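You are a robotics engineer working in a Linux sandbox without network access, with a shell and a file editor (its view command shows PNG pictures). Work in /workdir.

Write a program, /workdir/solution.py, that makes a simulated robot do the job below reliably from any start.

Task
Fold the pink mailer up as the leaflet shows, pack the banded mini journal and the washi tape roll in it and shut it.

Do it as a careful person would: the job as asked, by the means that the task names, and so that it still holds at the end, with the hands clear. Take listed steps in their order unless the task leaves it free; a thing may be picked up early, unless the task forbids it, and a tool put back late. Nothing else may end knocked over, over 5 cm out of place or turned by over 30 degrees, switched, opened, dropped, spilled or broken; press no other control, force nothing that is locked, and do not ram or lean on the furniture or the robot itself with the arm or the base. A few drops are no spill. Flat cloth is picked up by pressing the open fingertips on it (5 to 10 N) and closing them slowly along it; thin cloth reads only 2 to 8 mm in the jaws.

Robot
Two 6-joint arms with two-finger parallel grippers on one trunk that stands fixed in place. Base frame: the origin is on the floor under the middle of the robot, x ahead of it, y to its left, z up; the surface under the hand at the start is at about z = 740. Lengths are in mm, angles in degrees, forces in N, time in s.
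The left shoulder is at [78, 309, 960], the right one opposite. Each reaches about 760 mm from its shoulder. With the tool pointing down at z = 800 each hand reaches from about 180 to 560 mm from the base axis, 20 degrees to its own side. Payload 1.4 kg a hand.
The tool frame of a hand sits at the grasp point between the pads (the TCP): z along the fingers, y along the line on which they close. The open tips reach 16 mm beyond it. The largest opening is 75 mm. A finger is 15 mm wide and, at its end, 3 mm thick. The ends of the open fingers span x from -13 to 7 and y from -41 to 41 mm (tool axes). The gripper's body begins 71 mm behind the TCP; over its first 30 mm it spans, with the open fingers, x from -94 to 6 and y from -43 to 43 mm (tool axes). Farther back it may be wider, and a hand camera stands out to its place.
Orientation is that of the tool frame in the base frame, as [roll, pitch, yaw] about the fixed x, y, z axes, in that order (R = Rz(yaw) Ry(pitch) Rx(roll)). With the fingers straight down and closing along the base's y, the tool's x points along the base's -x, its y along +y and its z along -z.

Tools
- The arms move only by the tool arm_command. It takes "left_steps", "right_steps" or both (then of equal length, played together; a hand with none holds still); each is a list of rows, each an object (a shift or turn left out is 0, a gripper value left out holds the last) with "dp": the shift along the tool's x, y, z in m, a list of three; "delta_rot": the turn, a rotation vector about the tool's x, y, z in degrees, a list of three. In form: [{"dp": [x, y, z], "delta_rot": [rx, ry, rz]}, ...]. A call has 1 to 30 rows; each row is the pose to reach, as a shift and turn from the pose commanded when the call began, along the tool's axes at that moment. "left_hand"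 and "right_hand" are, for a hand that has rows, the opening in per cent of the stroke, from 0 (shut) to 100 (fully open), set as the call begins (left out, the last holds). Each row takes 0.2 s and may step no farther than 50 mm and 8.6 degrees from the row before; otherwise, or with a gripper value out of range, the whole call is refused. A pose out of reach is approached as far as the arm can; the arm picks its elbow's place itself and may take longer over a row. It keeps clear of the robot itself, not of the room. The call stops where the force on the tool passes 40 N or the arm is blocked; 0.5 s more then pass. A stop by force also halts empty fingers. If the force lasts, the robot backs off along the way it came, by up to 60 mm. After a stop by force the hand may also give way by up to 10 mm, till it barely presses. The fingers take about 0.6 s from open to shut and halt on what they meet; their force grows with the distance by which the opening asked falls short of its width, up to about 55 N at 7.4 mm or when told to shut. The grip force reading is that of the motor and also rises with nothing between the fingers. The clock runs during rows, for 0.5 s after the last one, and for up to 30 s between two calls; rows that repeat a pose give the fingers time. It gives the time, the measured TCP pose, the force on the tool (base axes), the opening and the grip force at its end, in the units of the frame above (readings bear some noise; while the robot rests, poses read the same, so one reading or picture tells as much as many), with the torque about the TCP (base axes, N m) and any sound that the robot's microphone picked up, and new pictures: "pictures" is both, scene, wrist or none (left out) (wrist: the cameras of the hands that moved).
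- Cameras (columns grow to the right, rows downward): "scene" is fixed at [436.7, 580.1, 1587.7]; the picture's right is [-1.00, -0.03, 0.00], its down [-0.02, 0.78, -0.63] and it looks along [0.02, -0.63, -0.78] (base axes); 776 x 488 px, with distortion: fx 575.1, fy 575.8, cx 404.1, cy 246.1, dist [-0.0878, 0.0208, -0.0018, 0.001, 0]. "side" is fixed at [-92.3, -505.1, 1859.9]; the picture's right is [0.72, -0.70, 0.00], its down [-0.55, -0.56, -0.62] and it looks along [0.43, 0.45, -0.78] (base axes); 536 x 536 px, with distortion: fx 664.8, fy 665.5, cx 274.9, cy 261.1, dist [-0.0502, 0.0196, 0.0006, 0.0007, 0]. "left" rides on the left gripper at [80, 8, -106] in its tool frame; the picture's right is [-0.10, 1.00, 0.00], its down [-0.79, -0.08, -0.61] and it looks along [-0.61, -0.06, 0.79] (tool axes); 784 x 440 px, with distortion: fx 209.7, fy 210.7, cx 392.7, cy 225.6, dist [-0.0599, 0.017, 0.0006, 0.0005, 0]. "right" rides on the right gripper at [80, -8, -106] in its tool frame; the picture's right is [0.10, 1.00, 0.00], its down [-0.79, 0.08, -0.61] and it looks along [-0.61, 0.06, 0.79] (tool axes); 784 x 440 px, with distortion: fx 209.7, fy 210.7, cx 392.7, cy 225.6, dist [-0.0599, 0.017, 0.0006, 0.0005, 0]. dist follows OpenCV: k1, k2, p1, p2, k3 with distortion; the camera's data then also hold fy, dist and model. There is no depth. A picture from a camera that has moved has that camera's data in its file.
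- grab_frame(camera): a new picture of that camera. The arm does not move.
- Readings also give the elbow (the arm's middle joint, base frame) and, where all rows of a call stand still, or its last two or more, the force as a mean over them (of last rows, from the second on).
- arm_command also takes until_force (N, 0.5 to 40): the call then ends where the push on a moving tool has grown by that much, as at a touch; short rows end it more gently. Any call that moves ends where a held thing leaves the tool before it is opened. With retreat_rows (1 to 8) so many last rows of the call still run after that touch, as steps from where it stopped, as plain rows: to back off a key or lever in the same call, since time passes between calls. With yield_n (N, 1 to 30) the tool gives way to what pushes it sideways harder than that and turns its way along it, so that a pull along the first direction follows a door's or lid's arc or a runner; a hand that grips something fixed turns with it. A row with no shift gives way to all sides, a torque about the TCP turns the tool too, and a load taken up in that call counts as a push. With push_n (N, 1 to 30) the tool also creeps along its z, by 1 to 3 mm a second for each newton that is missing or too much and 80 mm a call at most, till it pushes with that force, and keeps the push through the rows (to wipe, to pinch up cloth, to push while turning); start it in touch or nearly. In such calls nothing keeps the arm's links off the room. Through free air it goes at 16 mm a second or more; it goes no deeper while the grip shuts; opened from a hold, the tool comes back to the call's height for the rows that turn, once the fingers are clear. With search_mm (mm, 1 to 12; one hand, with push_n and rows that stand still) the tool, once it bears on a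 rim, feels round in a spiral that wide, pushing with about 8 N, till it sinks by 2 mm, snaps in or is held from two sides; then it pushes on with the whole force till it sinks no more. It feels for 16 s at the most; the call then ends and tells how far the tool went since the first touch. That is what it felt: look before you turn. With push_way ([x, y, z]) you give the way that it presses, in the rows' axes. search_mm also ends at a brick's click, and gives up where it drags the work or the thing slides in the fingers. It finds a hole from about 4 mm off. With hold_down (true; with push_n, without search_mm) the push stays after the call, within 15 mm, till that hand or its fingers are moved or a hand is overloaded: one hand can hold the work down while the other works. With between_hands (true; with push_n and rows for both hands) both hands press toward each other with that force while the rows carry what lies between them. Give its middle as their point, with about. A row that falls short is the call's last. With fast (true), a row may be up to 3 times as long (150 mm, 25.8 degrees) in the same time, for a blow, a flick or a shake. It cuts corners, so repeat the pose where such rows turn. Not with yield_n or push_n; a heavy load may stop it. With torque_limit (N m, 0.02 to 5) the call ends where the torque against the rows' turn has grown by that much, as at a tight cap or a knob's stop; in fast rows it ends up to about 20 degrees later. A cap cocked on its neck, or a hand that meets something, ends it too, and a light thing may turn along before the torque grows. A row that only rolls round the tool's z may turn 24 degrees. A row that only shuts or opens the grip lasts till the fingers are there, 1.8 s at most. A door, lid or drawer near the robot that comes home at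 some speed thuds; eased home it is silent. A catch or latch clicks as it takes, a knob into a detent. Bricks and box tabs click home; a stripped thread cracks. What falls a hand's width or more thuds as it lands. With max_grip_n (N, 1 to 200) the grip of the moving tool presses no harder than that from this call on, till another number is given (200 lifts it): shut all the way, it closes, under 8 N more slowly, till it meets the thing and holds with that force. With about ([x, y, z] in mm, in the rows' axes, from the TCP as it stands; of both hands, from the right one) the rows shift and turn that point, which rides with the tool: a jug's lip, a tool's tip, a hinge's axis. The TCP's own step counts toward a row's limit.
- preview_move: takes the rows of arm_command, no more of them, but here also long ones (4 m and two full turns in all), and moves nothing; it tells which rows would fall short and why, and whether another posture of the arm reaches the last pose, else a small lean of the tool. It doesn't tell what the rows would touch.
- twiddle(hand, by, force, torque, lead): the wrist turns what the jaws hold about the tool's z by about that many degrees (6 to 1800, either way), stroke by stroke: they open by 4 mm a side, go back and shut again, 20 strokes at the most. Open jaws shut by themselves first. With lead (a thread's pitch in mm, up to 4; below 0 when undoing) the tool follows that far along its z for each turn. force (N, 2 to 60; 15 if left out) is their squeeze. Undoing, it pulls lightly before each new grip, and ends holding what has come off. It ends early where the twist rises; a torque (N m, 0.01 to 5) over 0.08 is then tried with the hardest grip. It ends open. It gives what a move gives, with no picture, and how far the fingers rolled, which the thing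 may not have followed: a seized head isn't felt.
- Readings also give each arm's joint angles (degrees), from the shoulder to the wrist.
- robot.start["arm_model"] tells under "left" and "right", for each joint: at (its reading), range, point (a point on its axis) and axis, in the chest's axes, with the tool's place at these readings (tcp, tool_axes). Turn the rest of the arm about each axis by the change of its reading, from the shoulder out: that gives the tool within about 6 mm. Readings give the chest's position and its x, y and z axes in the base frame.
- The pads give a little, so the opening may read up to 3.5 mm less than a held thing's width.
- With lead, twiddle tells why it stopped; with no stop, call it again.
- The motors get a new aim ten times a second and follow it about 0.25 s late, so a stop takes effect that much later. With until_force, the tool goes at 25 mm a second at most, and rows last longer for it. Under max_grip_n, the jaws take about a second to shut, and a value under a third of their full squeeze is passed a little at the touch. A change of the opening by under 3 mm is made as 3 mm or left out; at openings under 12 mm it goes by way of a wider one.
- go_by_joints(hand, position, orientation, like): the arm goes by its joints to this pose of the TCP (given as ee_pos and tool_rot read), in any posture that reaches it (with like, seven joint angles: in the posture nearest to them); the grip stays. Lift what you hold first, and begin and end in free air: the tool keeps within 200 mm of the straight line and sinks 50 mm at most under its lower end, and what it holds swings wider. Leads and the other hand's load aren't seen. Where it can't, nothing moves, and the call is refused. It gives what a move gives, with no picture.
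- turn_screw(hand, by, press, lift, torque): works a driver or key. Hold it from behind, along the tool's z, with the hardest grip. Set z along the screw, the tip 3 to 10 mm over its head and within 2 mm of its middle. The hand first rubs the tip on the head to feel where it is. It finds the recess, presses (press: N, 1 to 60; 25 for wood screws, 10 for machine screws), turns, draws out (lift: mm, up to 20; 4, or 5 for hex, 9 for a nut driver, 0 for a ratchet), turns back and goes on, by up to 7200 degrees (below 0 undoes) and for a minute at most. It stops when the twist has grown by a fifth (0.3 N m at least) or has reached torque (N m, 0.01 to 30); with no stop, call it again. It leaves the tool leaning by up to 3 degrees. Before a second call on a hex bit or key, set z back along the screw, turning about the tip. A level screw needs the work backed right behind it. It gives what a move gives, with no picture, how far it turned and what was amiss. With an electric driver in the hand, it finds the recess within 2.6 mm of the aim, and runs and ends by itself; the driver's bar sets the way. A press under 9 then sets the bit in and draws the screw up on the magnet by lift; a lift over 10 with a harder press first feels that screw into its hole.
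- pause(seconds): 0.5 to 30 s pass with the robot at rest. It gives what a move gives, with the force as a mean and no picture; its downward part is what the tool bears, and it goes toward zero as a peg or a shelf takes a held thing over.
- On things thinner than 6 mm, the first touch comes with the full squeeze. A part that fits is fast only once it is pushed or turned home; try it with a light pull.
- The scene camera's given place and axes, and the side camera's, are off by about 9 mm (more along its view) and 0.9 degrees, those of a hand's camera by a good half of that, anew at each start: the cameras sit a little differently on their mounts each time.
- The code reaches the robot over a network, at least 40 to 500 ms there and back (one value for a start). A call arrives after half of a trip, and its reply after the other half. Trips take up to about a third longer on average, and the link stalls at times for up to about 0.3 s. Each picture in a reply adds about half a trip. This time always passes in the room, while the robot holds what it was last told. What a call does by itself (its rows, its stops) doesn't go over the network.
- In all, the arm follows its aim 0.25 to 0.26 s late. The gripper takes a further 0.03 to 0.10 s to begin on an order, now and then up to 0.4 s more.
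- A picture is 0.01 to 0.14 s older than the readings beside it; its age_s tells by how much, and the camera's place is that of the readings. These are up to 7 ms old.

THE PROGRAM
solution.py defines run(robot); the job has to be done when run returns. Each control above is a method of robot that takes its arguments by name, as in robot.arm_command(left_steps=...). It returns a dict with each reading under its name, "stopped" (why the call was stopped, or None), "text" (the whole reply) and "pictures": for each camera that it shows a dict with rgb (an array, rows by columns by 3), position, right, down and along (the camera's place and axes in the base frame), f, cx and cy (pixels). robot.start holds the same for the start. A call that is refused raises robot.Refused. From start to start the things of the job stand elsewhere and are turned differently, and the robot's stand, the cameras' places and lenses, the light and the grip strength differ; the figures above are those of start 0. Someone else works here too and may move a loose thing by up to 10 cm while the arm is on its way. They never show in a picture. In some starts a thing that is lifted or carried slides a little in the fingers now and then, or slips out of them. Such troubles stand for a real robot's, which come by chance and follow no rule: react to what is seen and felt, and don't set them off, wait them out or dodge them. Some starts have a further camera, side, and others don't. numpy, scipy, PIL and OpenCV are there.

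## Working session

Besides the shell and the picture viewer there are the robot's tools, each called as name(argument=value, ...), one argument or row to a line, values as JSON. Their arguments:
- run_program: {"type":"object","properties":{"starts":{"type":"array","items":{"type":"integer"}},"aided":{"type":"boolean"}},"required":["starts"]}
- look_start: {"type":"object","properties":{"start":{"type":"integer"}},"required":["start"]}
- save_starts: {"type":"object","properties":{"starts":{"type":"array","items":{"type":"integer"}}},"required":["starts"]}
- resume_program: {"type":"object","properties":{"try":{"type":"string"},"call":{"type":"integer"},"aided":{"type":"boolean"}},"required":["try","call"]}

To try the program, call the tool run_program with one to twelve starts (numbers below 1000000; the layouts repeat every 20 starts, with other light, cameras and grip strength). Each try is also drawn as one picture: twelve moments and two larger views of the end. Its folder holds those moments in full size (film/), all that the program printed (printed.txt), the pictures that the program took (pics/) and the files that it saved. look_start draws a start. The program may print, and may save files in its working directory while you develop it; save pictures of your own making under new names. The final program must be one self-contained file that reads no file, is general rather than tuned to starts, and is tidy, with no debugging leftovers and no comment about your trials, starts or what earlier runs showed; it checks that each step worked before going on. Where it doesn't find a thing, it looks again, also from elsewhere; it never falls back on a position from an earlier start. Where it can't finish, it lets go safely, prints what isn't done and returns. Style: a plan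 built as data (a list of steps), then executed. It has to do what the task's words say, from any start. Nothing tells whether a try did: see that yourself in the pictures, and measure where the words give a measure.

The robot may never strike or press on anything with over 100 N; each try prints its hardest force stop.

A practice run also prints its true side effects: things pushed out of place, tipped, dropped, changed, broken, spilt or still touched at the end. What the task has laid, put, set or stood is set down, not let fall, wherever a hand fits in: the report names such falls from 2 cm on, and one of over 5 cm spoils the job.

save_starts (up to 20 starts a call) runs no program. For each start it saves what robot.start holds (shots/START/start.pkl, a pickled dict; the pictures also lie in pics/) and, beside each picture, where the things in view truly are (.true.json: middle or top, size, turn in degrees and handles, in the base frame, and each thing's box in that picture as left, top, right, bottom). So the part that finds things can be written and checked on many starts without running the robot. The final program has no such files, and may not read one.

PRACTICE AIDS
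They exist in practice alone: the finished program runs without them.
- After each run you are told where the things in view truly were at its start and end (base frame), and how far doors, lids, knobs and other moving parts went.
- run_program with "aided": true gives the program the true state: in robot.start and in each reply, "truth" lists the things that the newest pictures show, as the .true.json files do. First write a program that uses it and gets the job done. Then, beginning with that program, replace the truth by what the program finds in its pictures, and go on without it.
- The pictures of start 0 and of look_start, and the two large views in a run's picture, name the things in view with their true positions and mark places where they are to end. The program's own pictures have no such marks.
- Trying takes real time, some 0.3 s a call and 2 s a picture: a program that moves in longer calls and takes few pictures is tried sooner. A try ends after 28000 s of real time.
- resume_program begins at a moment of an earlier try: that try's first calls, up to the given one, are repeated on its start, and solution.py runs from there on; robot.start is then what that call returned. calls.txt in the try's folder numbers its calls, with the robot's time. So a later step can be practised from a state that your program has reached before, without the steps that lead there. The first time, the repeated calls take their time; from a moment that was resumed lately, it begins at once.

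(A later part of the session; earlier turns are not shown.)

run_program(
  starts=[21,22,24,25,26,27,28,29,30,31],
  aided=true,
)

```text
start 21: the program ran to its end; ended at 1100 s after 797 calls; force stops 2, the hardest at 40 N; side effects: order board was pushed out of place; picture: runs/120_start21/film.png
truly, at the start (base frame, mm): pink mailer middle [373.0, 236.0, 741.0], turned -127.0 degrees; banded mini journal middle [391.0, -110.0, 752.0], turned 63.0 degrees; pink mailer inside top [377.0, 234.0, 743.0], turned -127.0 degrees; washi tape roll middle [473.0, -158.0, 752.0], turned -121.0 degrees; pink mailer right front ear middle [246.0, 198.0, 741.0], turned to -0.0 degrees (shut 90.0, open 0.0); pink mailer right outer wall middle [303.0, 142.0, 741.0], turned to -0.0 degrees (shut 90.0, open 0.0); pink mailer right wall top middle [283.0, 117.0, 741.0], turned to -0.0 degrees (shut 90.0, open 0.0); pink mailer front wall middle [309.0, 285.0, 741.0], turned to 0.0 degrees (shut 90.0, open 0.0); pink mailer right inner wall middle [264.0, 91.0, 741.0], turned to 0.0 degrees (shut 90.0, open 0.0); pink mailer right back ear middle [372.0, 103.0, 741.0], turned to 0.0 degrees (shut 90.0, open 0.0); pink mailer back wall middle [438.0, 188.0, 741.0], turned to -0.0 degrees (shut 90.0, open 0.0); pink mailer left front ear middle [375.0, 370.0, 741.0], turned to -0.0 degrees (shut 90.0, open 0.0); pink mailer right lid wing middle [442.0, 62.0, 741.0], turned to 0.0 degrees (shut 90.0, open 0.0); pink mailer left outer wall middle [444.0, 330.0, 741.0], turned to -0.0 degrees (shut 90.0, open 0.0); pink mailer lid middle [501.0, 141.0, 741.0], turned to -0.0 degrees (shut 90.0, open 0.0); pink mailer left back ear middle [501.0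, 275.0, 741.0], turned to 0.0 degrees (shut 90.0, open 0.0)
truly, at the end (base frame, mm): pink mailer middle [402.0, 83.0, 742.0], turned -86.0 degrees; banded mini journal middle [395.0, -288.0, 752.0], turned 73.0 degrees; pink mailer inside top [406.0, 83.0, 743.0], turned -86.0 degrees; washi tape roll middle [381.0, 49.0, 751.0], turned -99.0 degrees; pink mailer left lid wing middle [445.0, 184.0, 850.0], turned to -0.0 degrees (shut 90.0, open 0.0); pink mailer right lid wing middle [458.0, -12.0, 850.0], turned to -1.2 degrees (shut 90.0, open 0.0); pink mailer right wall top middle [408.0, -2.0, 799.0], turned to 94.9 degrees (shut 90.0, open 0.0); pink mailer left wall top middle [396.0, 168.0, 800.0], turned to 89.2 degrees (shut 90.0, open 0.0); pink mailer right outer wall middle [408.0, -6.0, 771.0], turned to 89.5 degrees (shut 90.0, open 0.0); pink mailer left outer wall middle [396.0, 171.0, 771.0], turned to 89.5 degrees (shut 90.0, open 0.0); pink mailer right inner wall middle [407.0, 1.0, 771.0], turned to 84.3 degrees (shut 90.0, open 0.0); pink mailer left inner wall middle [397.0, 164.0, 771.0], turned to 90.1 degrees (shut 90.0, open 0.0); pink mailer tuck flap middle [449.0, 86.0, 925.0], turned to -1.2 degrees (shut 90.0, open 0.0); pink mailer lid middle [451.0, 86.0, 849.0], turned to 2.2 degrees (shut 90.0, open 0.0); pink mailer front wall middle [350.0, 79.0, 770.0], turned to 89.4 degrees (shut 90.0, open 0.0); pink mailer back wall middle [453.0, 86.0, 771.0], turned to 90.2 degrees (shut 90.0, open 0.0)
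truly, parts that move: pink mailer right front ear turns from 90 (shut) to 0 (open) degrees: -0 at the start, -14 to 135.6 on the way, 89.4 at the end; pink mailer right outer wall turns from 90 (shut) to 0 (open) degrees: -0 at the start, -0.2 to 90.4 on the way, 89.5 at the end; pink mailer right wall top turns from 90 (shut) to 0 (open) degrees: -0 at the start, -0.2 to 95.4 on the way, 94.9 at the end; pink mailer front wall turns from 90 (shut) to 0 (open) degrees: 0 at the start, 0 to 141.8 on the way, 89.4 at the end; pink mailer right inner wall turns from 90 (shut) to 0 (open) degrees: 0 at the start, 0 to 112.4 on the way, 84.3 at the end; pink mailer right back ear turns from 90 (shut) to 0 (open) degrees: 0 at the start, -18.7 to 144.3 on the way, 89.4 at the end; pink mailer back wall turns from 90 (shut) to 0 (open) degrees: -0 at the start, -1.3 to 90.7 on the way, 90.2 at the end; pink mailer left front ear turns from 90 (shut) to 0 (open) degrees: -0 at the start, -16.2 to 143.7 on the way, 89.4 at the end
LEFT pack2 ['pack2', 'pack2', 'pack2', 'pack2'] 0 cheats 2 clicks 974s

start 22: the program ran to its end; ended at 1418 s after 860 calls; force stops 2, the hardest at 40 N; side effects: none; picture: runs/120_start22/film.png
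truly, at the start (base frame, mm): pink mailer middle [292.0, 130.0, 741.0], turned -55.0 degrees; banded mini journal middle [221.0, -142.0, 752.0], turned 58.0 degrees; pink mailer inside top [295.0, 132.0, 743.0], turned -55.0 degrees; washi tape roll middle [298.0, -198.0, 752.0], turned -126.0 degrees; pink mailer back wall middle [357.0, 177.0, 741.0], turned to -0.0 degrees (shut 90.0, open 0.0); pink mailer lid middle [422.0, 222.0, 741.0], turned to -0.0 degrees (shut 90.0, open 0.0); pink mailer left back ear middle [294.0, 263.0, 741.0], turned to 0.0 degrees (shut 90.0, open 0.0); pink mailer left lid wing middle [365.0, 302.0, 741.0], turned to 0.0 degrees (shut 90.0, open 0.0); order board middle [254.0, -165.0, 742.0], turned 54.0 degrees; pink mailer left outer wall middle [224.0, 226.0, 741.0], turned to -0.0 degrees (shut 90.0, open 0.0); pink mailer right back ear middle [418.0, 88.0, 741.0], turned to 0.0 degrees (shut 90.0, open 0.0); pink mailer right lid wing middle [479.0, 142.0, 741.0], turned to 0.0 degrees (shut 90.0, open 0.0); pink mailer right front ear middle [289.0, -3.0, 741.0], turned to -0.0 degrees (shut 90.0, open 0.0); pink mailer left wall top middle [205.0, 252.0, 741.0], turned to -0.0 degrees (shut 90.0, open 0.0); pink mailer tuck flap middle [483.0, 266.0, 741.0], turned to -0.0 degrees (shut 90.0, open 0.0); pink mailer right outer wall middle [359.0, 34.0, 741.0], turned to -0.0 degrees (shut 90.0, open 0.0)
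truly, at the end (base frame, mm): pink mailer left wall top middle [386.0, 177.0, 799.0], turned to 94.1 degrees (shut 90.0, open 0.0); pink mailer right wall top middle [394.0, 7.0, 799.0], turned to 92.6 degrees (shut 90.0, open 0.0); pink mailer left outer wall middle [385.0, 180.0, 771.0], turned to 89.5 degrees (shut 90.0, open 0.0); pink mailer right outer wall middle [394.0, 3.0, 771.0], turned to 89.5 degrees (shut 90.0, open 0.0); pink mailer left lid wing middle [387.0, 169.0, 776.0], turned to 90.2 degrees (shut 90.0, open 0.0); pink mailer left inner wall middle [386.0, 173.0, 771.0], turned to 85.2 degrees (shut 90.0, open 0.0); pink mailer right inner wall middle [394.0, 11.0, 771.0], turned to 86.7 degrees (shut 90.0, open 0.0); pink mailer right lid wing middle [395.0, 17.0, 776.0], turned to 94.4 degrees (shut 90.0, open 0.0); order board middle [254.0, -165.0, 742.0], turned 54.0 degrees; pink mailer lid middle [390.0, 92.0, 797.0], turned to 91.4 degrees (shut 90.0, open 0.0); pink mailer front wall middle [338.0, 89.0, 770.0], turned to 89.3 degrees (shut 90.0, open 0.0); pink mailer tuck flap middle [341.0, 89.0, 770.0], turned to 88.1 degrees (shut 90.0, open 0.0); pink mailer back wall middle [441.0, 94.0, 771.0], turned to 91.1 degrees (shut 90.0, open 0.0); mailer leaflet middle [666.0, 148.0, 873.0], turned -99.0 degrees
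truly, parts that move: pink mailer back wall turns from 90 (shut) to 0 (open) degrees: -0 at the start, -0.2 to 91.3 on the way, 91.1 at the end; pink mailer lid turns from 90 (shut) to 0 (open) degrees: -0 at the start, -2.2 to 91.5 on the way, 91.4 at the end; pink mailer left back ear turns from 90 (shut) to 0 (open) degrees: 0 at the start, -20.1 to 146.1 on the way, 89.4 at the end; pink mailer left lid wing turns from 90 (shut) to 0 (open) degrees: 0 at the start, -0.8 to 151 on the way, 90.2 at the end; pink mailer left outer wall turns from 90 (shut) to 0 (open) degrees: -0 at the start, -2.1 to 90.5 on the way, 89.5 at the end; pink mailer right back ear turns from 90 (shut) to 0 (open) degrees: 0 at the start, -18.5 to 142 on the way, 89.4 at the end; pink mailer right lid wing turns from 90 (shut) to 0 (open) degrees: 0 at the start, -3.7 to 157.8 on the way, 94.4 at the end; pink mailer right front ear turns from 90 (shut) to 0 (open) degrees: -0 at the start, -16.4 to 135.3 on the way, 89.4 at the end
done ['bend', 'bend'] 0 cheats 2 clicks 1158s

start 24: the program ran to its end; ended at 1101 s after 693 calls; force stops 0; side effects: none; picture: runs/120_start24/film.png
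truly, at the start (base frame, mm): pink mailer middle [291.0, 91.0, 741.0], turned -105.0 degrees; banded mini journal middle [354.0, -211.0, 752.0], turned 8.0 degrees; pink mailer inside top [295.0, 90.0, 743.0], turned -105.0 degrees; washi tape roll middle [361.0, -305.0, 752.0], turned -176.0 degrees; order board middle [357.0, -251.0, 742.0], turned 4.0 degrees; pink mailer left inner wall middle [337.0, 267.0, 741.0], turned to -0.0 degrees (shut 90.0, open 0.0); pink mailer right inner wall middle [245.0, -84.0, 741.0], turned to -0.0 degrees (shut 90.0, open 0.0); pink mailer left wall top middle [329.0, 236.0, 741.0], turned to -0.0 degrees (shut 90.0, open 0.0); pink mailer right lid wing middle [421.0, -44.0, 741.0], turned to 0.0 degrees (shut 90.0, open 0.0); pink mailer right back ear middle [340.0, -33.0, 741.0], turned to 0.0 degrees (shut 90.0, open 0.0); pink mailer right wall top middle [253.0, -53.0, 741.0], turned to -0.0 degrees (shut 90.0, open 0.0); pink mailer left outer wall middle [321.0, 205.0, 741.0], turned to -0.0 degrees (shut 90.0, open 0.0); pink mailer right outer wall middle [261.0, -22.0, 741.0], turned to -0.0 degrees (shut 90.0, open 0.0); pink mailer left front ear middle [242.0, 215.0, 741.0], turned to -0.0 degrees (shut 90.0, open 0.0); pink mailer left back ear middle [395.0, 175.0, 741.0], turned to 0.0 degrees (shut 90.0, open 0.0); pink mailer lid middle [445.0, 51.0, 741.0], turned to -0.0 degrees (shut 90.0, open 0.0)
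truly, at the end (base frame, mm): pink mailer middle [350.0, 159.0, 793.0], turned -116.0 degrees; banded mini journal middle [365.0, -210.0, 752.0], turned -1.0 degrees; pink mailer inside top [352.0, 158.0, 789.0], turned -116.0 degrees; washi tape roll middle [345.0, -276.0, 752.0], turned 178.0 degrees; pink mailer left front ear middle [413.0, 224.0, 823.0], turned to 85.7 degrees (shut 90.0, open 0.0); pink mailer left outer wall middle [418.0, 244.0, 793.0], turned to 52.5 degrees (shut 90.0, open 0.0); pink mailer right front ear middle [338.0, 70.0, 823.0], turned to 89.4 degrees (shut 90.0, open 0.0); pink mailer right wall top middle [365.0, 57.0, 793.0], turned to 94.6 degrees (shut 90.0, open 0.0); pink mailer left wall top middle [448.0, 247.0, 793.0], turned to 53.6 degrees (shut 90.0, open 0.0); pink mailer right outer wall middle [338.0, 66.0, 793.0], turned to 89.5 degrees (shut 90.0, open 0.0); pink mailer left inner wall middle [443.0, 218.0, 793.0], turned to 63.8 degrees (shut 90.0, open 0.0); pink mailer right lid wing middle [405.0, 23.0, 745.0], turned to 1.1 degrees (shut 90.0, open 0.0); pink mailer front wall middle [376.0, 146.0, 845.0], turned to 88.8 degrees (shut 90.0, open 0.0); pink mailer left lid wing middle [490.0, 200.0, 745.0], turned to 0.6 degrees (shut 90.0, open 0.0); pink mailer back wall middle [377.0, 146.0, 741.0], turned to 90.0 degrees (shut 90.0, open 0.0); pink mailer lid middle [447.0, 112.0, 745.0], turned to 3.5 degrees (shut 90.0, open 0.0)
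truly, parts that move: pink mailer left inner wall turns from 90 (shut) to 0 (open) degrees: -0 at the start, -0 to 112.5 on the way, 63.8 at the end; pink mailer right inner wall turns from 90 (shut) to 0 (open) degrees: -0 at the start, -0 to 113 on the way, 84.7 at the end; pink mailer left wall top turns from 90 (shut) to 0 (open) degrees: -0 at the start, -0 to 99.3 on the way, 53.6 at the end; pink mailer right lid wing turns from 90 (shut) to 0 (open) degrees: 0 at the start, -2.7 to 1.1 on the way, 1.1 at the end; pink mailer right back ear turns from 90 (shut) to 0 (open) degrees: 0 at the start, -18.5 to 144.5 on the way, 89.4 at the end; pink mailer right wall top turns from 90 (shut) to 0 (open) degrees: -0 at the start, -0 to 95.3 on the way, 94.6 at the end; pink mailer left outer wall turns from 90 (shut) to 0 (open) degrees: -0 at the start, -4.2 to 90.4 on the way, 52.5 at the end; pink mailer right outer wall turns from 90 (shut) to 0 (open) degrees: -0 at the start, -0.2 to 90.5 on the way, 89.5 at the end
LEFT front ['pack1', 'roll2', 'lfe', 'roll', 'rfe', 'front', 'front', 'front', 'front'] 0 cheats 1 clicks 917s

start 25: the program ran to its end; ended at 1481 s after 819 calls; force stops 0; side effects: none; picture: runs/120_start25/film.png
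truly, at the start (base frame, mm): pink mailer middle [305.0, 217.0, 741.0], turned -126.0 degrees; banded mini journal middle [369.0, -140.0, 752.0], turned -81.0 degrees; pink mailer inside top [308.0, 215.0, 743.0], turned -126.0 degrees; washi tape roll middle [275.0, -148.0, 752.0], turned 95.0 degrees; pink mailer front wall middle [240.0, 264.0, 741.0], turned to 0.0 degrees (shut 90.0, open 0.0); pink mailer left outer wall middle [374.0, 313.0, 741.0], turned to -0.0 degrees (shut 90.0, open 0.0); pink mailer back wall middle [370.0, 170.0, 741.0], turned to -0.0 degrees (shut 90.0, open 0.0); pink mailer left front ear middle [304.0, 351.0, 741.0], turned to -0.0 degrees (shut 90.0, open 0.0); pink mailer left back ear middle [432.0, 258.0, 741.0], turned to 0.0 degrees (shut 90.0, open 0.0); pink mailer left wall top middle [393.0, 339.0, 741.0], turned to -0.0 degrees (shut 90.0, open 0.0); pink mailer right outer wall middle [236.0, 122.0, 741.0], turned to -0.0 degrees (shut 90.0, open 0.0); pink mailer left inner wall middle [411.0, 364.0, 741.0], turned to -0.0 degrees (shut 90.0, open 0.0); pink mailer right front ear middle [178.0, 176.0, 741.0], turned to -0.0 degrees (shut 90.0, open 0.0); pink mailer right back ear middle [306.0, 84.0, 741.0], turned to 0.0 degrees (shut 90.0, open 0.0); pink mailer lid middle [434.0, 124.0, 741.0], turned to -0.0 degrees (shut 90.0, open 0.0); pink mailer right wall top middle [217.0, 96.0, 741.0], turned to -0.0 degrees (shut 90.0, open 0.0)
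truly, at the end (base frame, mm): pink mailer left wall top middle [393.0, 180.0, 799.0], turned to 94.1 degrees (shut 90.0, open 0.0); pink mailer right wall top middle [406.0, 10.0, 799.0], turned to 93.1 degrees (shut 90.0, open 0.0); pink mailer left outer wall middle [393.0, 183.0, 771.0], turned to 89.5 degrees (shut 90.0, open 0.0); pink mailer left lid wing middle [395.0, 172.0, 776.0], turned to 89.1 degrees (shut 90.0, open 0.0); order board middle [330.0, -143.0, 742.0], turned -85.0 degrees; pink mailer right outer wall middle [406.0, 7.0, 771.0], turned to 89.5 degrees (shut 90.0, open 0.0); pink mailer left inner wall middle [393.0, 176.0, 771.0], turned to 85.2 degrees (shut 90.0, open 0.0); pink mailer right inner wall middle [405.0, 14.0, 771.0], turned to 86.2 degrees (shut 90.0, open 0.0); pink mailer right lid wing middle [406.0, 20.0, 776.0], turned to 93.6 degrees (shut 90.0, open 0.0); pink mailer lid middle [400.0, 95.0, 797.0], turned to 91.4 degrees (shut 90.0, open 0.0); pink mailer front wall middle [348.0, 91.0, 770.0], turned to 89.3 degrees (shut 90.0, open 0.0); pink mailer tuck flap middle [351.0, 92.0, 770.0], turned to 88.1 degrees (shut 90.0, open 0.0); pink mailer back wall middle [450.0, 99.0, 771.0], turned to 91.1 degrees (shut 90.0, open 0.0); mailer leaflet middle [681.0, 200.0, 873.0], turned -94.0 degrees
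truly, parts that move: pink mailer front wall turns from 90 (shut) to 0 (open) degrees: 0 at the start, 0 to 143 on the way, 89.3 at the end; pink mailer left outer wall turns from 90 (shut) to 0 (open) degrees: -0 at the start, -3.4 to 90.4 on the way, 89.5 at the end; pink mailer back wall turns from 90 (shut) to 0 (open) degrees: -0 at the start, -0.4 to 91.3 on the way, 91.1 at the end; pink mailer left front ear turns from 90 (shut) to 0 (open) degrees: -0 at the start, -19 to 142.8 on the way, 89.4 at the end; pink mailer left back ear turns from 90 (shut) to 0 (open) degrees: 0 at the start, -19.5 to 143.8 on the way, 89.5 at the end; pink mailer left wall top turns from 90 (shut) to 0 (open) degrees: -0 at the start, -0.1 to 98.7 on the way, 94.1 at the end; pink mailer right outer wall turns from 90 (shut) to 0 (open) degrees: -0 at the start, -0.1 to 90.4 on the way, 89.5 at the end; pink mailer left inner wall turns from 90 (shut) to 0 (open) degrees: -0 at the start, -0 to 111.2 on the way, 85.2 at the end
done ['bend', 'end'] 0 cheats 2 clicks 1197s

start 26: the program ran to its end; ended at 459 s after 236 calls; force stops 0; side effects: none; picture: runs/120_start26/film.png
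truly, at the start (base frame, mm): pink mailer middle [235.0, 214.0, 741.0], turned -99.0 degrees; banded mini journal middle [289.0, -144.0, 752.0], turned 150.0 degrees; pink mailer inside top [239.0, 214.0, 743.0], turned -99.0 degrees; washi tape roll middle [342.0, -66.0, 752.0], turned -34.0 degrees; pink mailer back wall middle [315.0, 202.0, 741.0], turned to -0.0 degrees (shut 90.0, open 0.0); pink mailer left back ear middle [329.0, 309.0, 741.0], turned to 0.0 degrees (shut 90.0, open 0.0); pink mailer lid middle [393.0, 190.0, 741.0], turned to -0.0 degrees (shut 90.0, open 0.0); pink mailer left lid wing middle [408.0, 287.0, 741.0], turned to 0.0 degrees (shut 90.0, open 0.0); pink mailer left outer wall middle [253.0, 331.0, 741.0], turned to -0.0 degrees (shut 90.0, open 0.0); pink mailer left wall top middle [258.0, 363.0, 741.0], turned to -0.0 degrees (shut 90.0, open 0.0); pink mailer right back ear middle [297.0, 96.0, 741.0], turned to 0.0 degrees (shut 90.0, open 0.0); pink mailer front wall middle [156.0, 226.0, 741.0], turned to 0.0 degrees (shut 90.0, open 0.0); pink mailer right lid wing middle [378.0, 93.0, 741.0], turned to 0.0 degrees (shut 90.0, open 0.0); pink mailer left inner wall middle [262.0, 394.0, 741.0], turned to -0.0 degrees (shut 90.0, open 0.0); pink mailer tuck flap middle [467.0, 179.0, 741.0], turned to -0.0 degrees (shut 90.0, open 0.0); pink mailer left front ear middle [173.0, 332.0, 741.0], turned to -0.0 degrees (shut 90.0, open 0.0)
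truly, at the end (base frame, mm): pink mailer middle [235.0, 214.0, 741.0], turned -99.0 degrees; banded mini journal middle [289.0, -144.0, 752.0], turned 150.0 degrees; pink mailer inside top [239.0, 214.0, 743.0], turned -99.0 degrees; washi tape roll middle [342.0, -66.0, 752.0], turned -34.0 degrees; pink mailer back wall middle [315.0, 202.0, 741.0], turned to -0.0 degrees (shut 90.0, open 0.0); pink mailer left back ear middle [329.0, 309.0, 741.0], turned to 0.0 degrees (shut 90.0, open 0.0); pink mailer left outer wall middle [253.0, 331.0, 741.0], turned to -0.0 degrees (shut 90.0, open 0.0); pink mailer front wall middle [156.0, 226.0, 741.0], turned to 0.0 degrees (shut 90.0, open 0.0); pink mailer right back ear middle [297.0, 96.0, 741.0], turned to 0.0 degrees (shut 90.0, open 0.0); pink mailer lid middle [393.0, 190.0, 741.0], turned to -0.0 degrees (shut 90.0, open 0.0); pink mailer right outer wall middle [218.0, 98.0, 741.0], turned to -0.0 degrees (shut 90.0, open 0.0); pink mailer left wall top middle [258.0, 363.0, 741.0], turned to -0.0 degrees (shut 90.0, open 0.0); pink mailer left front ear middle [173.0, 332.0, 741.0], turned to -0.0 degrees (shut 90.0, open 0.0); pink mailer left lid wing middle [408.0, 287.0, 741.0], turned to 0.0 degrees (shut 90.0, open 0.0); pink mailer right front ear middle [141.0, 120.0, 741.0], turned to -0.0 degrees (shut 90.0, open 0.0); pink mailer right wall top middle [213.0, 66.0, 741.0], turned to -0.0 degrees (shut 90.0, open 0.0)
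truly, parts that move: pink mailer back wall turns from 90 (shut) to 0 (open) degrees: -0 at the start, -0 to -0 on the way, -0 at the end; pink mailer left back ear turns from 90 (shut) to 0 (open) degrees: 0 at the start, 0 to 0 on the way, 0 at the end; pink mailer lid turns from 90 (shut) to 0 (open) degrees: -0 at the start, -0 to -0 on the way, -0 at the end; pink mailer left lid wing turns from 90 (shut) to 0 (open) degrees: 0 at the start, 0 to 0 on the way, 0 at the end; pink mailer left outer wall turns from 90 (shut) to 0 (open) degrees: -0 at the start, -0 to -0 on the way, -0 at the end; pink mailer left wall top turns from 90 (shut) to 0 (open) degrees: -0 at the start, -0 to -0 on the way, -0 at the end; pink mailer right back ear turns from 90 (shut) to 0 (open) degrees: 0 at the start, 0 to 0 on the way, 0 at the end; pink mailer front wall turns from 90 (shut) to 0 (open) degrees: 0 at the start, 0 to 0 on the way, 0 at the end
LEFT survey ['survey', 'survey', 'survey', 'survey'] 0 cheats 0 clicks 285s

start 27: the program ran to its end; ended at 1068 s after 715 calls; force stops 1, the hardest at 40 N; side effects: none; picture: runs/120_start27/film.png
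truly, at the start (base frame, mm): pink mailer middle [325.0, 184.0, 741.0], turned -60.0 degrees; banded mini journal middle [488.0, -197.0, 752.0], turned 176.0 degrees; pink mailer inside top [329.0, 186.0, 743.0], turned -60.0 degrees; washi tape roll middle [500.0, -103.0, 752.0], turned -8.0 degrees; pink mailer back wall middle [395.0, 224.0, 741.0], turned to -0.0 degrees (shut 90.0, open 0.0); pink mailer left outer wall middle [267.0, 286.0, 741.0], turned to -0.0 degrees (shut 90.0, open 0.0); pink mailer left back ear middle [341.0, 316.0, 741.0], turned to 0.0 degrees (shut 90.0, open 0.0); pink mailer front wall middle [255.0, 144.0, 741.0], turned to 0.0 degrees (shut 90.0, open 0.0); pink mailer left wall top middle [251.0, 314.0, 741.0], turned to -0.0 degrees (shut 90.0, open 0.0); pink mailer left front ear middle [203.0, 238.0, 741.0], turned to -0.0 degrees (shut 90.0, open 0.0); pink mailer lid middle [464.0, 262.0, 741.0], turned to -0.0 degrees (shut 90.0, open 0.0); pink mailer left lid wing middle [416.0, 348.0, 741.0], turned to 0.0 degrees (shut 90.0, open 0.0); pink mailer right back ear middle [447.0, 129.0, 741.0], turned to 0.0 degrees (shut 90.0, open 0.0); pink mailer left inner wall middle [236.0, 342.0, 741.0], turned to -0.0 degrees (shut 90.0, open 0.0); pink mailer right outer wall middle [383.0, 82.0, 741.0], turned to -0.0 degrees (shut 90.0, open 0.0); pink mailer right front ear middle [309.0, 51.0, 741.0], turned to -0.0 degrees (shut 90.0, open 0.0)
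truly, at the end (base frame, mm): pink mailer middle [389.0, 214.0, 741.0], turned -103.0 degrees; banded mini journal middle [488.0, -197.0, 752.0], turned 176.0 degrees; pink mailer inside top [393.0, 213.0, 743.0], turned -103.0 degrees; washi tape roll middle [341.0, 94.0, 748.0], turned -42.0 degrees; pink mailer right lid wing middle [411.0, 108.0, 849.0], turned to 1.4 degrees (shut 90.0, open 0.0); pink mailer right wall top middle [369.0, 131.0, 799.0], turned to 93.2 degrees (shut 90.0, open 0.0); pink mailer left wall top middle [408.0, 297.0, 799.0], turned to 90.8 degrees (shut 90.0, open 0.0); pink mailer left lid wing middle [457.0, 299.0, 850.0], turned to -1.0 degrees (shut 90.0, open 0.0); pink mailer left front ear middle [380.0, 304.0, 769.0], turned to 89.4 degrees (shut 90.0, open 0.0); pink mailer right outer wall middle [369.0, 128.0, 771.0], turned to 89.5 degrees (shut 90.0, open 0.0); pink mailer right inner wall middle [370.0, 135.0, 771.0], turned to 86.1 degrees (shut 90.0, open 0.0); pink mailer left outer wall middle [409.0, 300.0, 771.0], turned to 89.5 degrees (shut 90.0, open 0.0); pink mailer left inner wall middle [408.0, 293.0, 771.0], turned to 88.5 degrees (shut 90.0, open 0.0); pink mailer front wall middle [339.0, 226.0, 770.0], turned to 89.6 degrees (shut 90.0, open 0.0); pink mailer tuck flap middle [427.0, 205.0, 924.0], turned to 1.3 degrees (shut 90.0, open 0.0); pink mailer lid middle [434.0, 203.0, 849.0], turned to 4.9 degrees (shut 90.0, open 0.0)
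truly, parts that move: pink mailer back wall turns from 90 (shut) to 0 (open) degrees: -0 at the start, -1 to 91.3 on the way, 90.3 at the end; pink mailer left outer wall turns from 90 (shut) to 0 (open) degrees: -0 at the start, -5.8 to 90.4 on the way, 89.5 at the end; pink mailer left back ear turns from 90 (shut) to 0 (open) degrees: 0 at the start, -20.7 to 145 on the way, 89.4 at the end; pink mailer front wall turns from 90 (shut) to 0 (open) degrees: 0 at the start, 0 to 142.8 on the way, 89.6 at the end; pink mailer left wall top turns from 90 (shut) to 0 (open) degrees: -0 at the start, -0.1 to 99.4 on the way, 90.8 at the end; pink mailer left front ear turns from 90 (shut) to 0 (open) degrees: -0 at the start, -18.4 to 143.4 on the way, 89.4 at the end; pink mailer lid turns from 90 (shut) to 0 (open) degrees: -0 at the start, -1.2 to 15.3 on the way, 4.9 at the end; pink mailer left lid wing turns from 90 (shut) to 0 (open) degrees: 0 at the start, -1.5 to 0 on the way, -1 at the end
LEFT pack2 ['roll2', 'roll2', 'pack2', 'pack2', 'pack2', 'pack2'] 0 cheats 2 clicks 923s

start 28: the program ran to its end; ended at 1430 s after 871 calls; force stops 0; side effects: none; picture: runs/120_start28/film.png
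truly, at the start (base frame, mm): pink mailer middle [328.0, 178.0, 741.0], turned -75.0 degrees; banded mini journal middle [370.0, -188.0, 752.0], turned 176.0 degrees; pink mailer inside top [331.0, 179.0, 743.0], turned -75.0 degrees; washi tape roll middle [383.0, -94.0, 752.0], turned -8.0 degrees; pink mailer left back ear middle [376.0, 302.0, 741.0], turned to 0.0 degrees (shut 90.0, open 0.0); pink mailer back wall middle [405.0, 198.0, 741.0], turned to -0.0 degrees (shut 90.0, open 0.0); pink mailer left outer wall middle [297.0, 291.0, 741.0], turned to -0.0 degrees (shut 90.0, open 0.0); pink mailer left lid wing middle [457.0, 313.0, 741.0], turned to 0.0 degrees (shut 90.0, open 0.0); pink mailer left wall top middle [289.0, 323.0, 741.0], turned to -0.0 degrees (shut 90.0, open 0.0); pink mailer lid middle [482.0, 218.0, 741.0], turned to -0.0 degrees (shut 90.0, open 0.0); pink mailer left inner wall middle [281.0, 353.0, 741.0], turned to -0.0 degrees (shut 90.0, open 0.0); pink mailer left front ear middle [224.0, 261.0, 741.0], turned to -0.0 degrees (shut 90.0, open 0.0); pink mailer front wall middle [250.0, 157.0, 741.0], turned to 0.0 degrees (shut 90.0, open 0.0); pink mailer right back ear middle [431.0, 94.0, 741.0], turned to 0.0 degrees (shut 90.0, open 0.0); pink mailer tuck flap middle [554.0, 238.0, 741.0], turned to -0.0 degrees (shut 90.0, open 0.0); pink mailer right lid wing middle [507.0, 124.0, 741.0], turned to 0.0 degrees (shut 90.0, open 0.0)
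truly, at the end (base frame, mm): pink mailer left wall top middle [383.0, 175.0, 799.0], turned to 94.2 degrees (shut 90.0, open 0.0); pink mailer right wall top middle [388.0, 5.0, 799.0], turned to 93.4 degrees (shut 90.0, open 0.0); order board middle [376.0, -148.0, 742.0], turned 172.0 degrees; pink mailer left outer wall middle [383.0, 179.0, 771.0], turned to 89.5 degrees (shut 90.0, open 0.0); pink mailer right outer wall middle [388.0, 2.0, 771.0], turned to 89.5 degrees (shut 90.0, open 0.0); pink mailer left lid wing middle [385.0, 167.0, 776.0], turned to 89.8 degrees (shut 90.0, open 0.0); pink mailer left inner wall middle [383.0, 171.0, 771.0], turned to 85.1 degrees (shut 90.0, open 0.0); pink mailer right inner wall middle [388.0, 9.0, 771.0], turned to 85.8 degrees (shut 90.0, open 0.0); pink mailer right lid wing middle [389.0, 15.0, 776.0], turned to 95.5 degrees (shut 90.0, open 0.0); pink mailer lid middle [386.0, 90.0, 797.0], turned to 91.4 degrees (shut 90.0, open 0.0); pink mailer front wall middle [334.0, 89.0, 770.0], turned to 89.3 degrees (shut 90.0, open 0.0); pink mailer tuck flap middle [337.0, 89.0, 770.0], turned to 88.1 degrees (shut 90.0, open 0.0); pink mailer back wall middle [437.0, 92.0, 771.0], turned to 91.1 degrees (shut 90.0, open 0.0); mailer leaflet middle [727.0, 304.0, 873.0], turned -76.0 degrees
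truly, parts that move: pink mailer left back ear turns from 90 (shut) to 0 (open) degrees: 0 at the start, -20.8 to 145.8 on the way, 90 at the end; pink mailer back wall turns from 90 (shut) to 0 (open) degrees: -0 at the start, -0.1 to 91.7 on the way, 91.1 at the end; pink mailer left outer wall turns from 90 (shut) to 0 (open) degrees: -0 at the start, -4.6 to 90.5 on the way, 89.5 at the end; pink mailer left lid wing turns from 90 (shut) to 0 (open) degrees: 0 at the start, -0.6 to 150.2 on the way, 89.8 at the end; pink mailer left wall top turns from 90 (shut) to 0 (open) degrees: -0 at the start, -0.1 to 99.2 on the way, 94.2 at the end; pink mailer lid turns from 90 (shut) to 0 (open) degrees: -0 at the start, -1.2 to 91.5 on the way, 91.4 at the end; pink mailer left inner wall turns from 90 (shut) to 0 (open) degrees: -0 at the start, -0 to 111.3 on the way, 85.1 at the end; pink mailer left front ear turns from 90 (shut) to 0 (open) degrees: -0 at the start, -17.2 to 144.4 on the way, 89.4 at the end
done ['scoop2', 'roll'] 0 cheats 2 clicks 1169s

start 29: the program ran to its end; ended at 1328 s after 753 calls; force stops 0; side effects: none; picture: runs/120_start29/film.png
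truly, at the start (base frame, mm): pink mailer middle [312.0, 171.0, 741.0], turned -74.0 degrees; banded mini journal middle [383.0, -154.0, 752.0], turned 143.0 degrees; pink mailer inside top [316.0, 172.0, 743.0], turned -74.0 degrees; washi tape roll middle [445.0, -81.0, 752.0], turned -41.0 degrees; pink mailer right inner wall middle [362.0, -3.0, 741.0], turned to -0.0 degrees (shut 90.0, open 0.0); order board middle [409.0, -123.0, 742.0], turned 139.0 degrees; pink mailer right wall top middle [353.0, 27.0, 741.0], turned to -0.0 degrees (shut 90.0, open 0.0); pink mailer back wall middle [389.0, 193.0, 741.0], turned to -0.0 degrees (shut 90.0, open 0.0); pink mailer right front ear middle [265.0, 46.0, 741.0], turned to -0.0 degrees (shut 90.0, open 0.0); pink mailer right outer wall middle [344.0, 58.0, 741.0], turned to -0.0 degrees (shut 90.0, open 0.0); pink mailer left back ear middle [358.0, 296.0, 741.0], turned to 0.0 degrees (shut 90.0, open 0.0); pink mailer left outer wall middle [280.0, 284.0, 741.0], turned to -0.0 degrees (shut 90.0, open 0.0); pink mailer left wall top middle [271.0, 315.0, 741.0], turned to -0.0 degrees (shut 90.0, open 0.0); pink mailer front wall middle [235.0, 149.0, 741.0], turned to 0.0 degrees (shut 90.0, open 0.0); pink mailer lid middle [465.0, 215.0, 741.0], turned to -0.0 degrees (shut 90.0, open 0.0); pink mailer left front ear middle [206.0, 253.0, 741.0], turned to -0.0 degrees (shut 90.0, open 0.0)
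truly, at the end (base frame, mm): pink mailer middle [393.0, 84.0, 741.0], turned -81.0 degrees; banded mini journal middle [384.0, 111.0, 751.0], turned 100.0 degrees; pink mailer inside top [397.0, 84.0, 743.0], turned -81.0 degrees; washi tape roll middle [377.0, 51.0, 751.0], turned -46.0 degrees; pink mailer left lid wing middle [410.0, 164.0, 849.0], turned to 90.5 degrees (shut 90.0, open 0.0); pink mailer left wall top middle [380.0, 168.0, 800.0], turned to 89.1 degrees (shut 90.0, open 0.0); pink mailer right lid wing middle [458.0, -5.0, 850.0], turned to -1.2 degrees (shut 90.0, open 0.0); pink mailer right wall top middle [406.0, 0.0, 799.0], turned to 94.3 degrees (shut 90.0, open 0.0); pink mailer left outer wall middle [379.0, 171.0, 771.0], turned to 89.5 degrees (shut 90.0, open 0.0); order board middle [409.0, -123.0, 742.0], turned 139.0 degrees; pink mailer left inner wall middle [380.0, 164.0, 771.0], turned to 90.2 degrees (shut 90.0, open 0.0); pink mailer right outer wall middle [406.0, -4.0, 771.0], turned to 89.5 degrees (shut 90.0, open 0.0); pink mailer right inner wall middle [405.0, 3.0, 771.0], turned to 85.0 degrees (shut 90.0, open 0.0); pink mailer tuck flap middle [440.0, 91.0, 925.0], turned to -1.0 degrees (shut 90.0, open 0.0); pink mailer lid middle [442.0, 91.0, 849.0], turned to 2.5 degrees (shut 90.0, open 0.0); pink mailer front wall middle [342.0, 76.0, 770.0], turned to 89.6 degrees (shut 90.0, open 0.0)
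truly, parts that move: pink mailer right inner wall turns from 90 (shut) to 0 (open) degrees: -0 at the start, -0 to 111.4 on the way, 85 at the end; pink mailer right wall top turns from 90 (shut) to 0 (open) degrees: -0 at the start, -0 to 95.3 on the way, 94.3 at the end; pink mailer back wall turns from 90 (shut) to 0 (open) degrees: -0 at the start, -1 to 91.1 on the way, 89.5 at the end; pink mailer right front ear turns from 90 (shut) to 0 (open) degrees: -0 at the start, -15.8 to 137.5 on the way, 89.4 at the end; pink mailer right outer wall turns from 90 (shut) to 0 (open) degrees: -0 at the start, -0 to 90.5 on the way, 89.5 at the end; pink mailer left back ear turns from 90 (shut) to 0 (open) degrees: 0 at the start, -20.5 to 144.2 on the way, 89.4 at the end; pink mailer left outer wall turns from 90 (shut) to 0 (open) degrees: -0 at the start, -3.2 to 90.4 on the way, 89.5 at the end; pink mailer left wall top turns from 90 (shut) to 0 (open) degrees: -0 at the start, -0 to 99.4 on the way, 89.1 at the end
LEFT wing2 ['pack1', 'wing2', 'wing2', 'wing2', 'wing2'] 0 cheats 2 clicks 1036s

start 30: the program ran to its end; ended at 1227 s after 844 calls; force stops 0; side effects: none; picture: runs/120_start30/film.png
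truly, at the start (base frame, mm): pink mailer middle [364.0, 108.0, 741.0], turned -19.0 degrees; banded mini journal middle [519.0, -88.0, 752.0], turned 65.0 degrees; pink mailer inside top [366.0, 112.0, 743.0], turned -19.0 degrees; washi tape roll middle [603.0, -133.0, 752.0], turned -119.0 degrees; pink mailer back wall middle [391.0, 184.0, 741.0], turned to -0.0 degrees (shut 90.0, open 0.0); pink mailer left back ear middle [289.0, 218.0, 741.0], turned to 0.0 degrees (shut 90.0, open 0.0); pink mailer lid middle [416.0, 259.0, 741.0], turned to -0.0 degrees (shut 90.0, open 0.0); pink mailer left outer wall middle [253.0, 146.0, 741.0], turned to -0.0 degrees (shut 90.0, open 0.0); pink mailer left lid wing middle [324.0, 291.0, 741.0], turned to 0.0 degrees (shut 90.0, open 0.0); pink mailer right back ear middle [492.0, 148.0, 741.0], turned to 0.0 degrees (shut 90.0, open 0.0); pink mailer left wall top middle [223.0, 157.0, 741.0], turned to -0.0 degrees (shut 90.0, open 0.0); pink mailer front wall middle [338.0, 32.0, 741.0], turned to 0.0 degrees (shut 90.0, open 0.0); pink mailer right outer wall middle [475.0, 70.0, 741.0], turned to -0.0 degrees (shut 90.0, open 0.0); pink mailer right lid wing middle [509.0, 227.0, 741.0], turned to 0.0 degrees (shut 90.0, open 0.0); pink mailer left front ear middle [237.0, 68.0, 741.0], turned to -0.0 degrees (shut 90.0, open 0.0); pink mailer left inner wall middle [193.0, 167.0, 741.0], turned to -0.0 degrees (shut 90.0, open 0.0)
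truly, at the end (base frame, mm): pink mailer left wall top middle [405.0, 171.0, 799.0], turned to 94.7 degrees (shut 90.0, open 0.0); pink mailer right wall top middle [408.0, 1.0, 799.0], turned to 92.7 degrees (shut 90.0, open 0.0); pink mailer left outer wall middle [405.0, 175.0, 771.0], turned to 89.5 degrees (shut 90.0, open 0.0); pink mailer left lid wing middle [407.0, 163.0, 776.0], turned to 89.5 degrees (shut 90.0, open 0.0); pink mailer left inner wall middle [405.0, 168.0, 771.0], turned to 84.6 degrees (shut 90.0, open 0.0); pink mailer right outer wall middle [408.0, -2.0, 771.0], turned to 89.5 degrees (shut 90.0, open 0.0); pink mailer right lid wing middle [409.0, 11.0, 776.0], turned to 93.4 degrees (shut 90.0, open 0.0); pink mailer right inner wall middle [408.0, 5.0, 771.0], turned to 86.6 degrees (shut 90.0, open 0.0); pink mailer lid middle [407.0, 86.0, 797.0], turned to 91.3 degrees (shut 90.0, open 0.0); pink mailer front wall middle [355.0, 85.0, 770.0], turned to 89.2 degrees (shut 90.0, open 0.0); pink mailer back wall middle [458.0, 87.0, 771.0], turned to 91.2 degrees (shut 90.0, open 0.0); order board middle [554.0, -107.0, 742.0], turned 61.0 degrees; mailer leaflet middle [646.0, 371.0, 873.0], turned -58.0 degrees
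truly, parts that move: pink mailer back wall turns from 90 (shut) to 0 (open) degrees: -0 at the start, -0.6 to 91.3 on the way, 91.2 at the end; pink mailer left back ear turns from 90 (shut) to 0 (open) degrees: 0 at the start, -21.1 to 144.9 on the way, 90 at the end; pink mailer lid turns from 90 (shut) to 0 (open) degrees: -0 at the start, -7.6 to 91.4 on the way, 91.3 at the end; pink mailer left outer wall turns from 90 (shut) to 0 (open) degrees: -0 at the start, -3.1 to 90.4 on the way, 89.5 at the end; pink mailer left lid wing turns from 90 (shut) to 0 (open) degrees: 0 at the start, -0.7 to 149.6 on the way, 89.5 at the end; pink mailer right back ear turns from 90 (shut) to 0 (open) degrees: 0 at the start, -20.2 to 140.5 on the way, 89.4 at the end; pink mailer left wall top turns from 90 (shut) to 0 (open) degrees: -0 at the start, -0.1 to 99.3 on the way, 94.7 at the end; pink mailer front wall turns from 90 (shut) to 0 (open) degrees: 0 at the start, -0.7 to 142.3 on the way, 89.2 at the end
done ['bend'] 0 cheats 2 clicks 1077s

start 31: the program ran to its end; ended at 818 s after 478 calls; force stops 0; side effects: none; picture: runs/120_start31/film.png
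truly, at the start (base frame, mm): pink mailer middle [382.0, 48.0, 741.0], turned -107.0 degrees; banded mini journal middle [411.0, -214.0, 752.0], turned -72.0 degrees; pink mailer inside top [386.0, 47.0, 743.0], turned -107.0 degrees; washi tape roll middle [319.0, -238.0, 752.0], turned 104.0 degrees; pink mailer front wall middle [305.0, 71.0, 741.0], turned to 0.0 degrees (shut 90.0, open 0.0); pink mailer left front ear middle [337.0, 173.0, 741.0], turned to -0.0 degrees (shut 90.0, open 0.0); pink mailer left outer wall middle [416.0, 160.0, 741.0], turned to -0.0 degrees (shut 90.0, open 0.0); pink mailer left wall top middle [425.0, 191.0, 741.0], turned to -0.0 degrees (shut 90.0, open 0.0); pink mailer right front ear middle [275.0, -32.0, 741.0], turned to -0.0 degrees (shut 90.0, open 0.0); pink mailer back wall middle [459.0, 25.0, 741.0], turned to -0.0 degrees (shut 90.0, open 0.0); pink mailer left inner wall middle [434.0, 221.0, 741.0], turned to -0.0 degrees (shut 90.0, open 0.0); pink mailer right outer wall middle [348.0, -65.0, 741.0], turned to -0.0 degrees (shut 90.0, open 0.0); pink mailer left back ear middle [488.0, 128.0, 741.0], turned to 0.0 degrees (shut 90.0, open 0.0); order board middle [373.0, -224.0, 742.0], turned -76.0 degrees; pink mailer right wall top middle [339.0, -96.0, 741.0], turned to -0.0 degrees (shut 90.0, open 0.0); pink mailer right inner wall middle [330.0, -126.0, 741.0], turned to -0.0 degrees (shut 90.0, open 0.0)
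truly, at the end (base frame, mm): pink mailer middle [278.0, 84.0, 793.0], turned -68.0 degrees; banded mini journal middle [411.0, -214.0, 752.0], turned -72.0 degrees; pink mailer inside top [280.0, 85.0, 790.0], turned -68.0 degrees; washi tape roll middle [319.0, -238.0, 752.0], turned 104.0 degrees; pink mailer right front ear middle [336.0, 9.0, 837.0], turned to 75.2 degrees (shut 90.0, open 0.0); pink mailer right wall top middle [368.0, -21.0, 800.0], turned to 8.1 degrees (shut 90.0, open 0.0); pink mailer right inner wall middle [398.0, -27.0, 805.0], turned to 2.8 degrees (shut 90.0, open 0.0); pink mailer right outer wall middle [338.0, -9.0, 796.0], turned to 46.3 degrees (shut 90.0, open 0.0); pink mailer front wall middle [292.0, 88.0, 858.0], turned to 70.9 degrees (shut 90.0, open 0.0); pink mailer right back ear middle [345.0, 18.0, 764.0], turned to 85.9 degrees (shut 90.0, open 0.0); pink mailer right lid wing middle [422.0, 41.0, 757.0], turned to 34.6 degrees (shut 90.0, open 0.0); pink mailer back wall middle [314.0, 99.0, 743.0], turned to 79.1 degrees (shut 90.0, open 0.0); pink mailer left inner wall middle [244.0, 249.0, 802.0], turned to 6.6 degrees (shut 90.0, open 0.0); pink mailer lid middle [386.0, 129.0, 747.0], turned to 4.3 degrees (shut 90.0, open 0.0); pink mailer left lid wing middle [350.0, 220.0, 749.0], turned to 1.3 degrees (shut 90.0, open 0.0); pink mailer left front ear middle [250.0, 187.0, 861.0], turned to -5.9 degrees (shut 90.0, open 0.0)
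truly, parts that move: pink mailer front wall turns from 90 (shut) to 0 (open) degrees: 0 at the start, 0 to 142.3 on the way, 70.9 at the end; pink mailer left front ear turns from 90 (shut) to 0 (open) degrees: -0 at the start, -17.3 to -0 on the way, -5.9 at the end; pink mailer left outer wall turns from 90 (shut) to 0 (open) degrees: -0 at the start, -3 to 14.1 on the way, 2.9 at the end; pink mailer left wall top turns from 90 (shut) to 0 (open) degrees: -0 at the start, -0 to 86.1 on the way, 47.4 at the end; pink mailer right front ear turns from 90 (shut) to 0 (open) degrees: -0 at the start, -14.9 to 135.4 on the way, 75.2 at the end; pink mailer back wall turns from 90 (shut) to 0 (open) degrees: -0 at the start, -1 to 91.6 on the way, 79.1 at the end; pink mailer left inner wall turns from 90 (shut) to 0 (open) degrees: -0 at the start, -0 to 19.6 on the way, 6.6 at the end; pink mailer right outer wall turns from 90 (shut) to 0 (open) degrees: -0 at the start, -0 to 86.2 on the way, 46.3 at the end
LEFT back ['scoop2', 'roll', 'roll', 'rbe', 'back', 'back', 'back', 'back'] 0 cheats 0 clicks 656s
```

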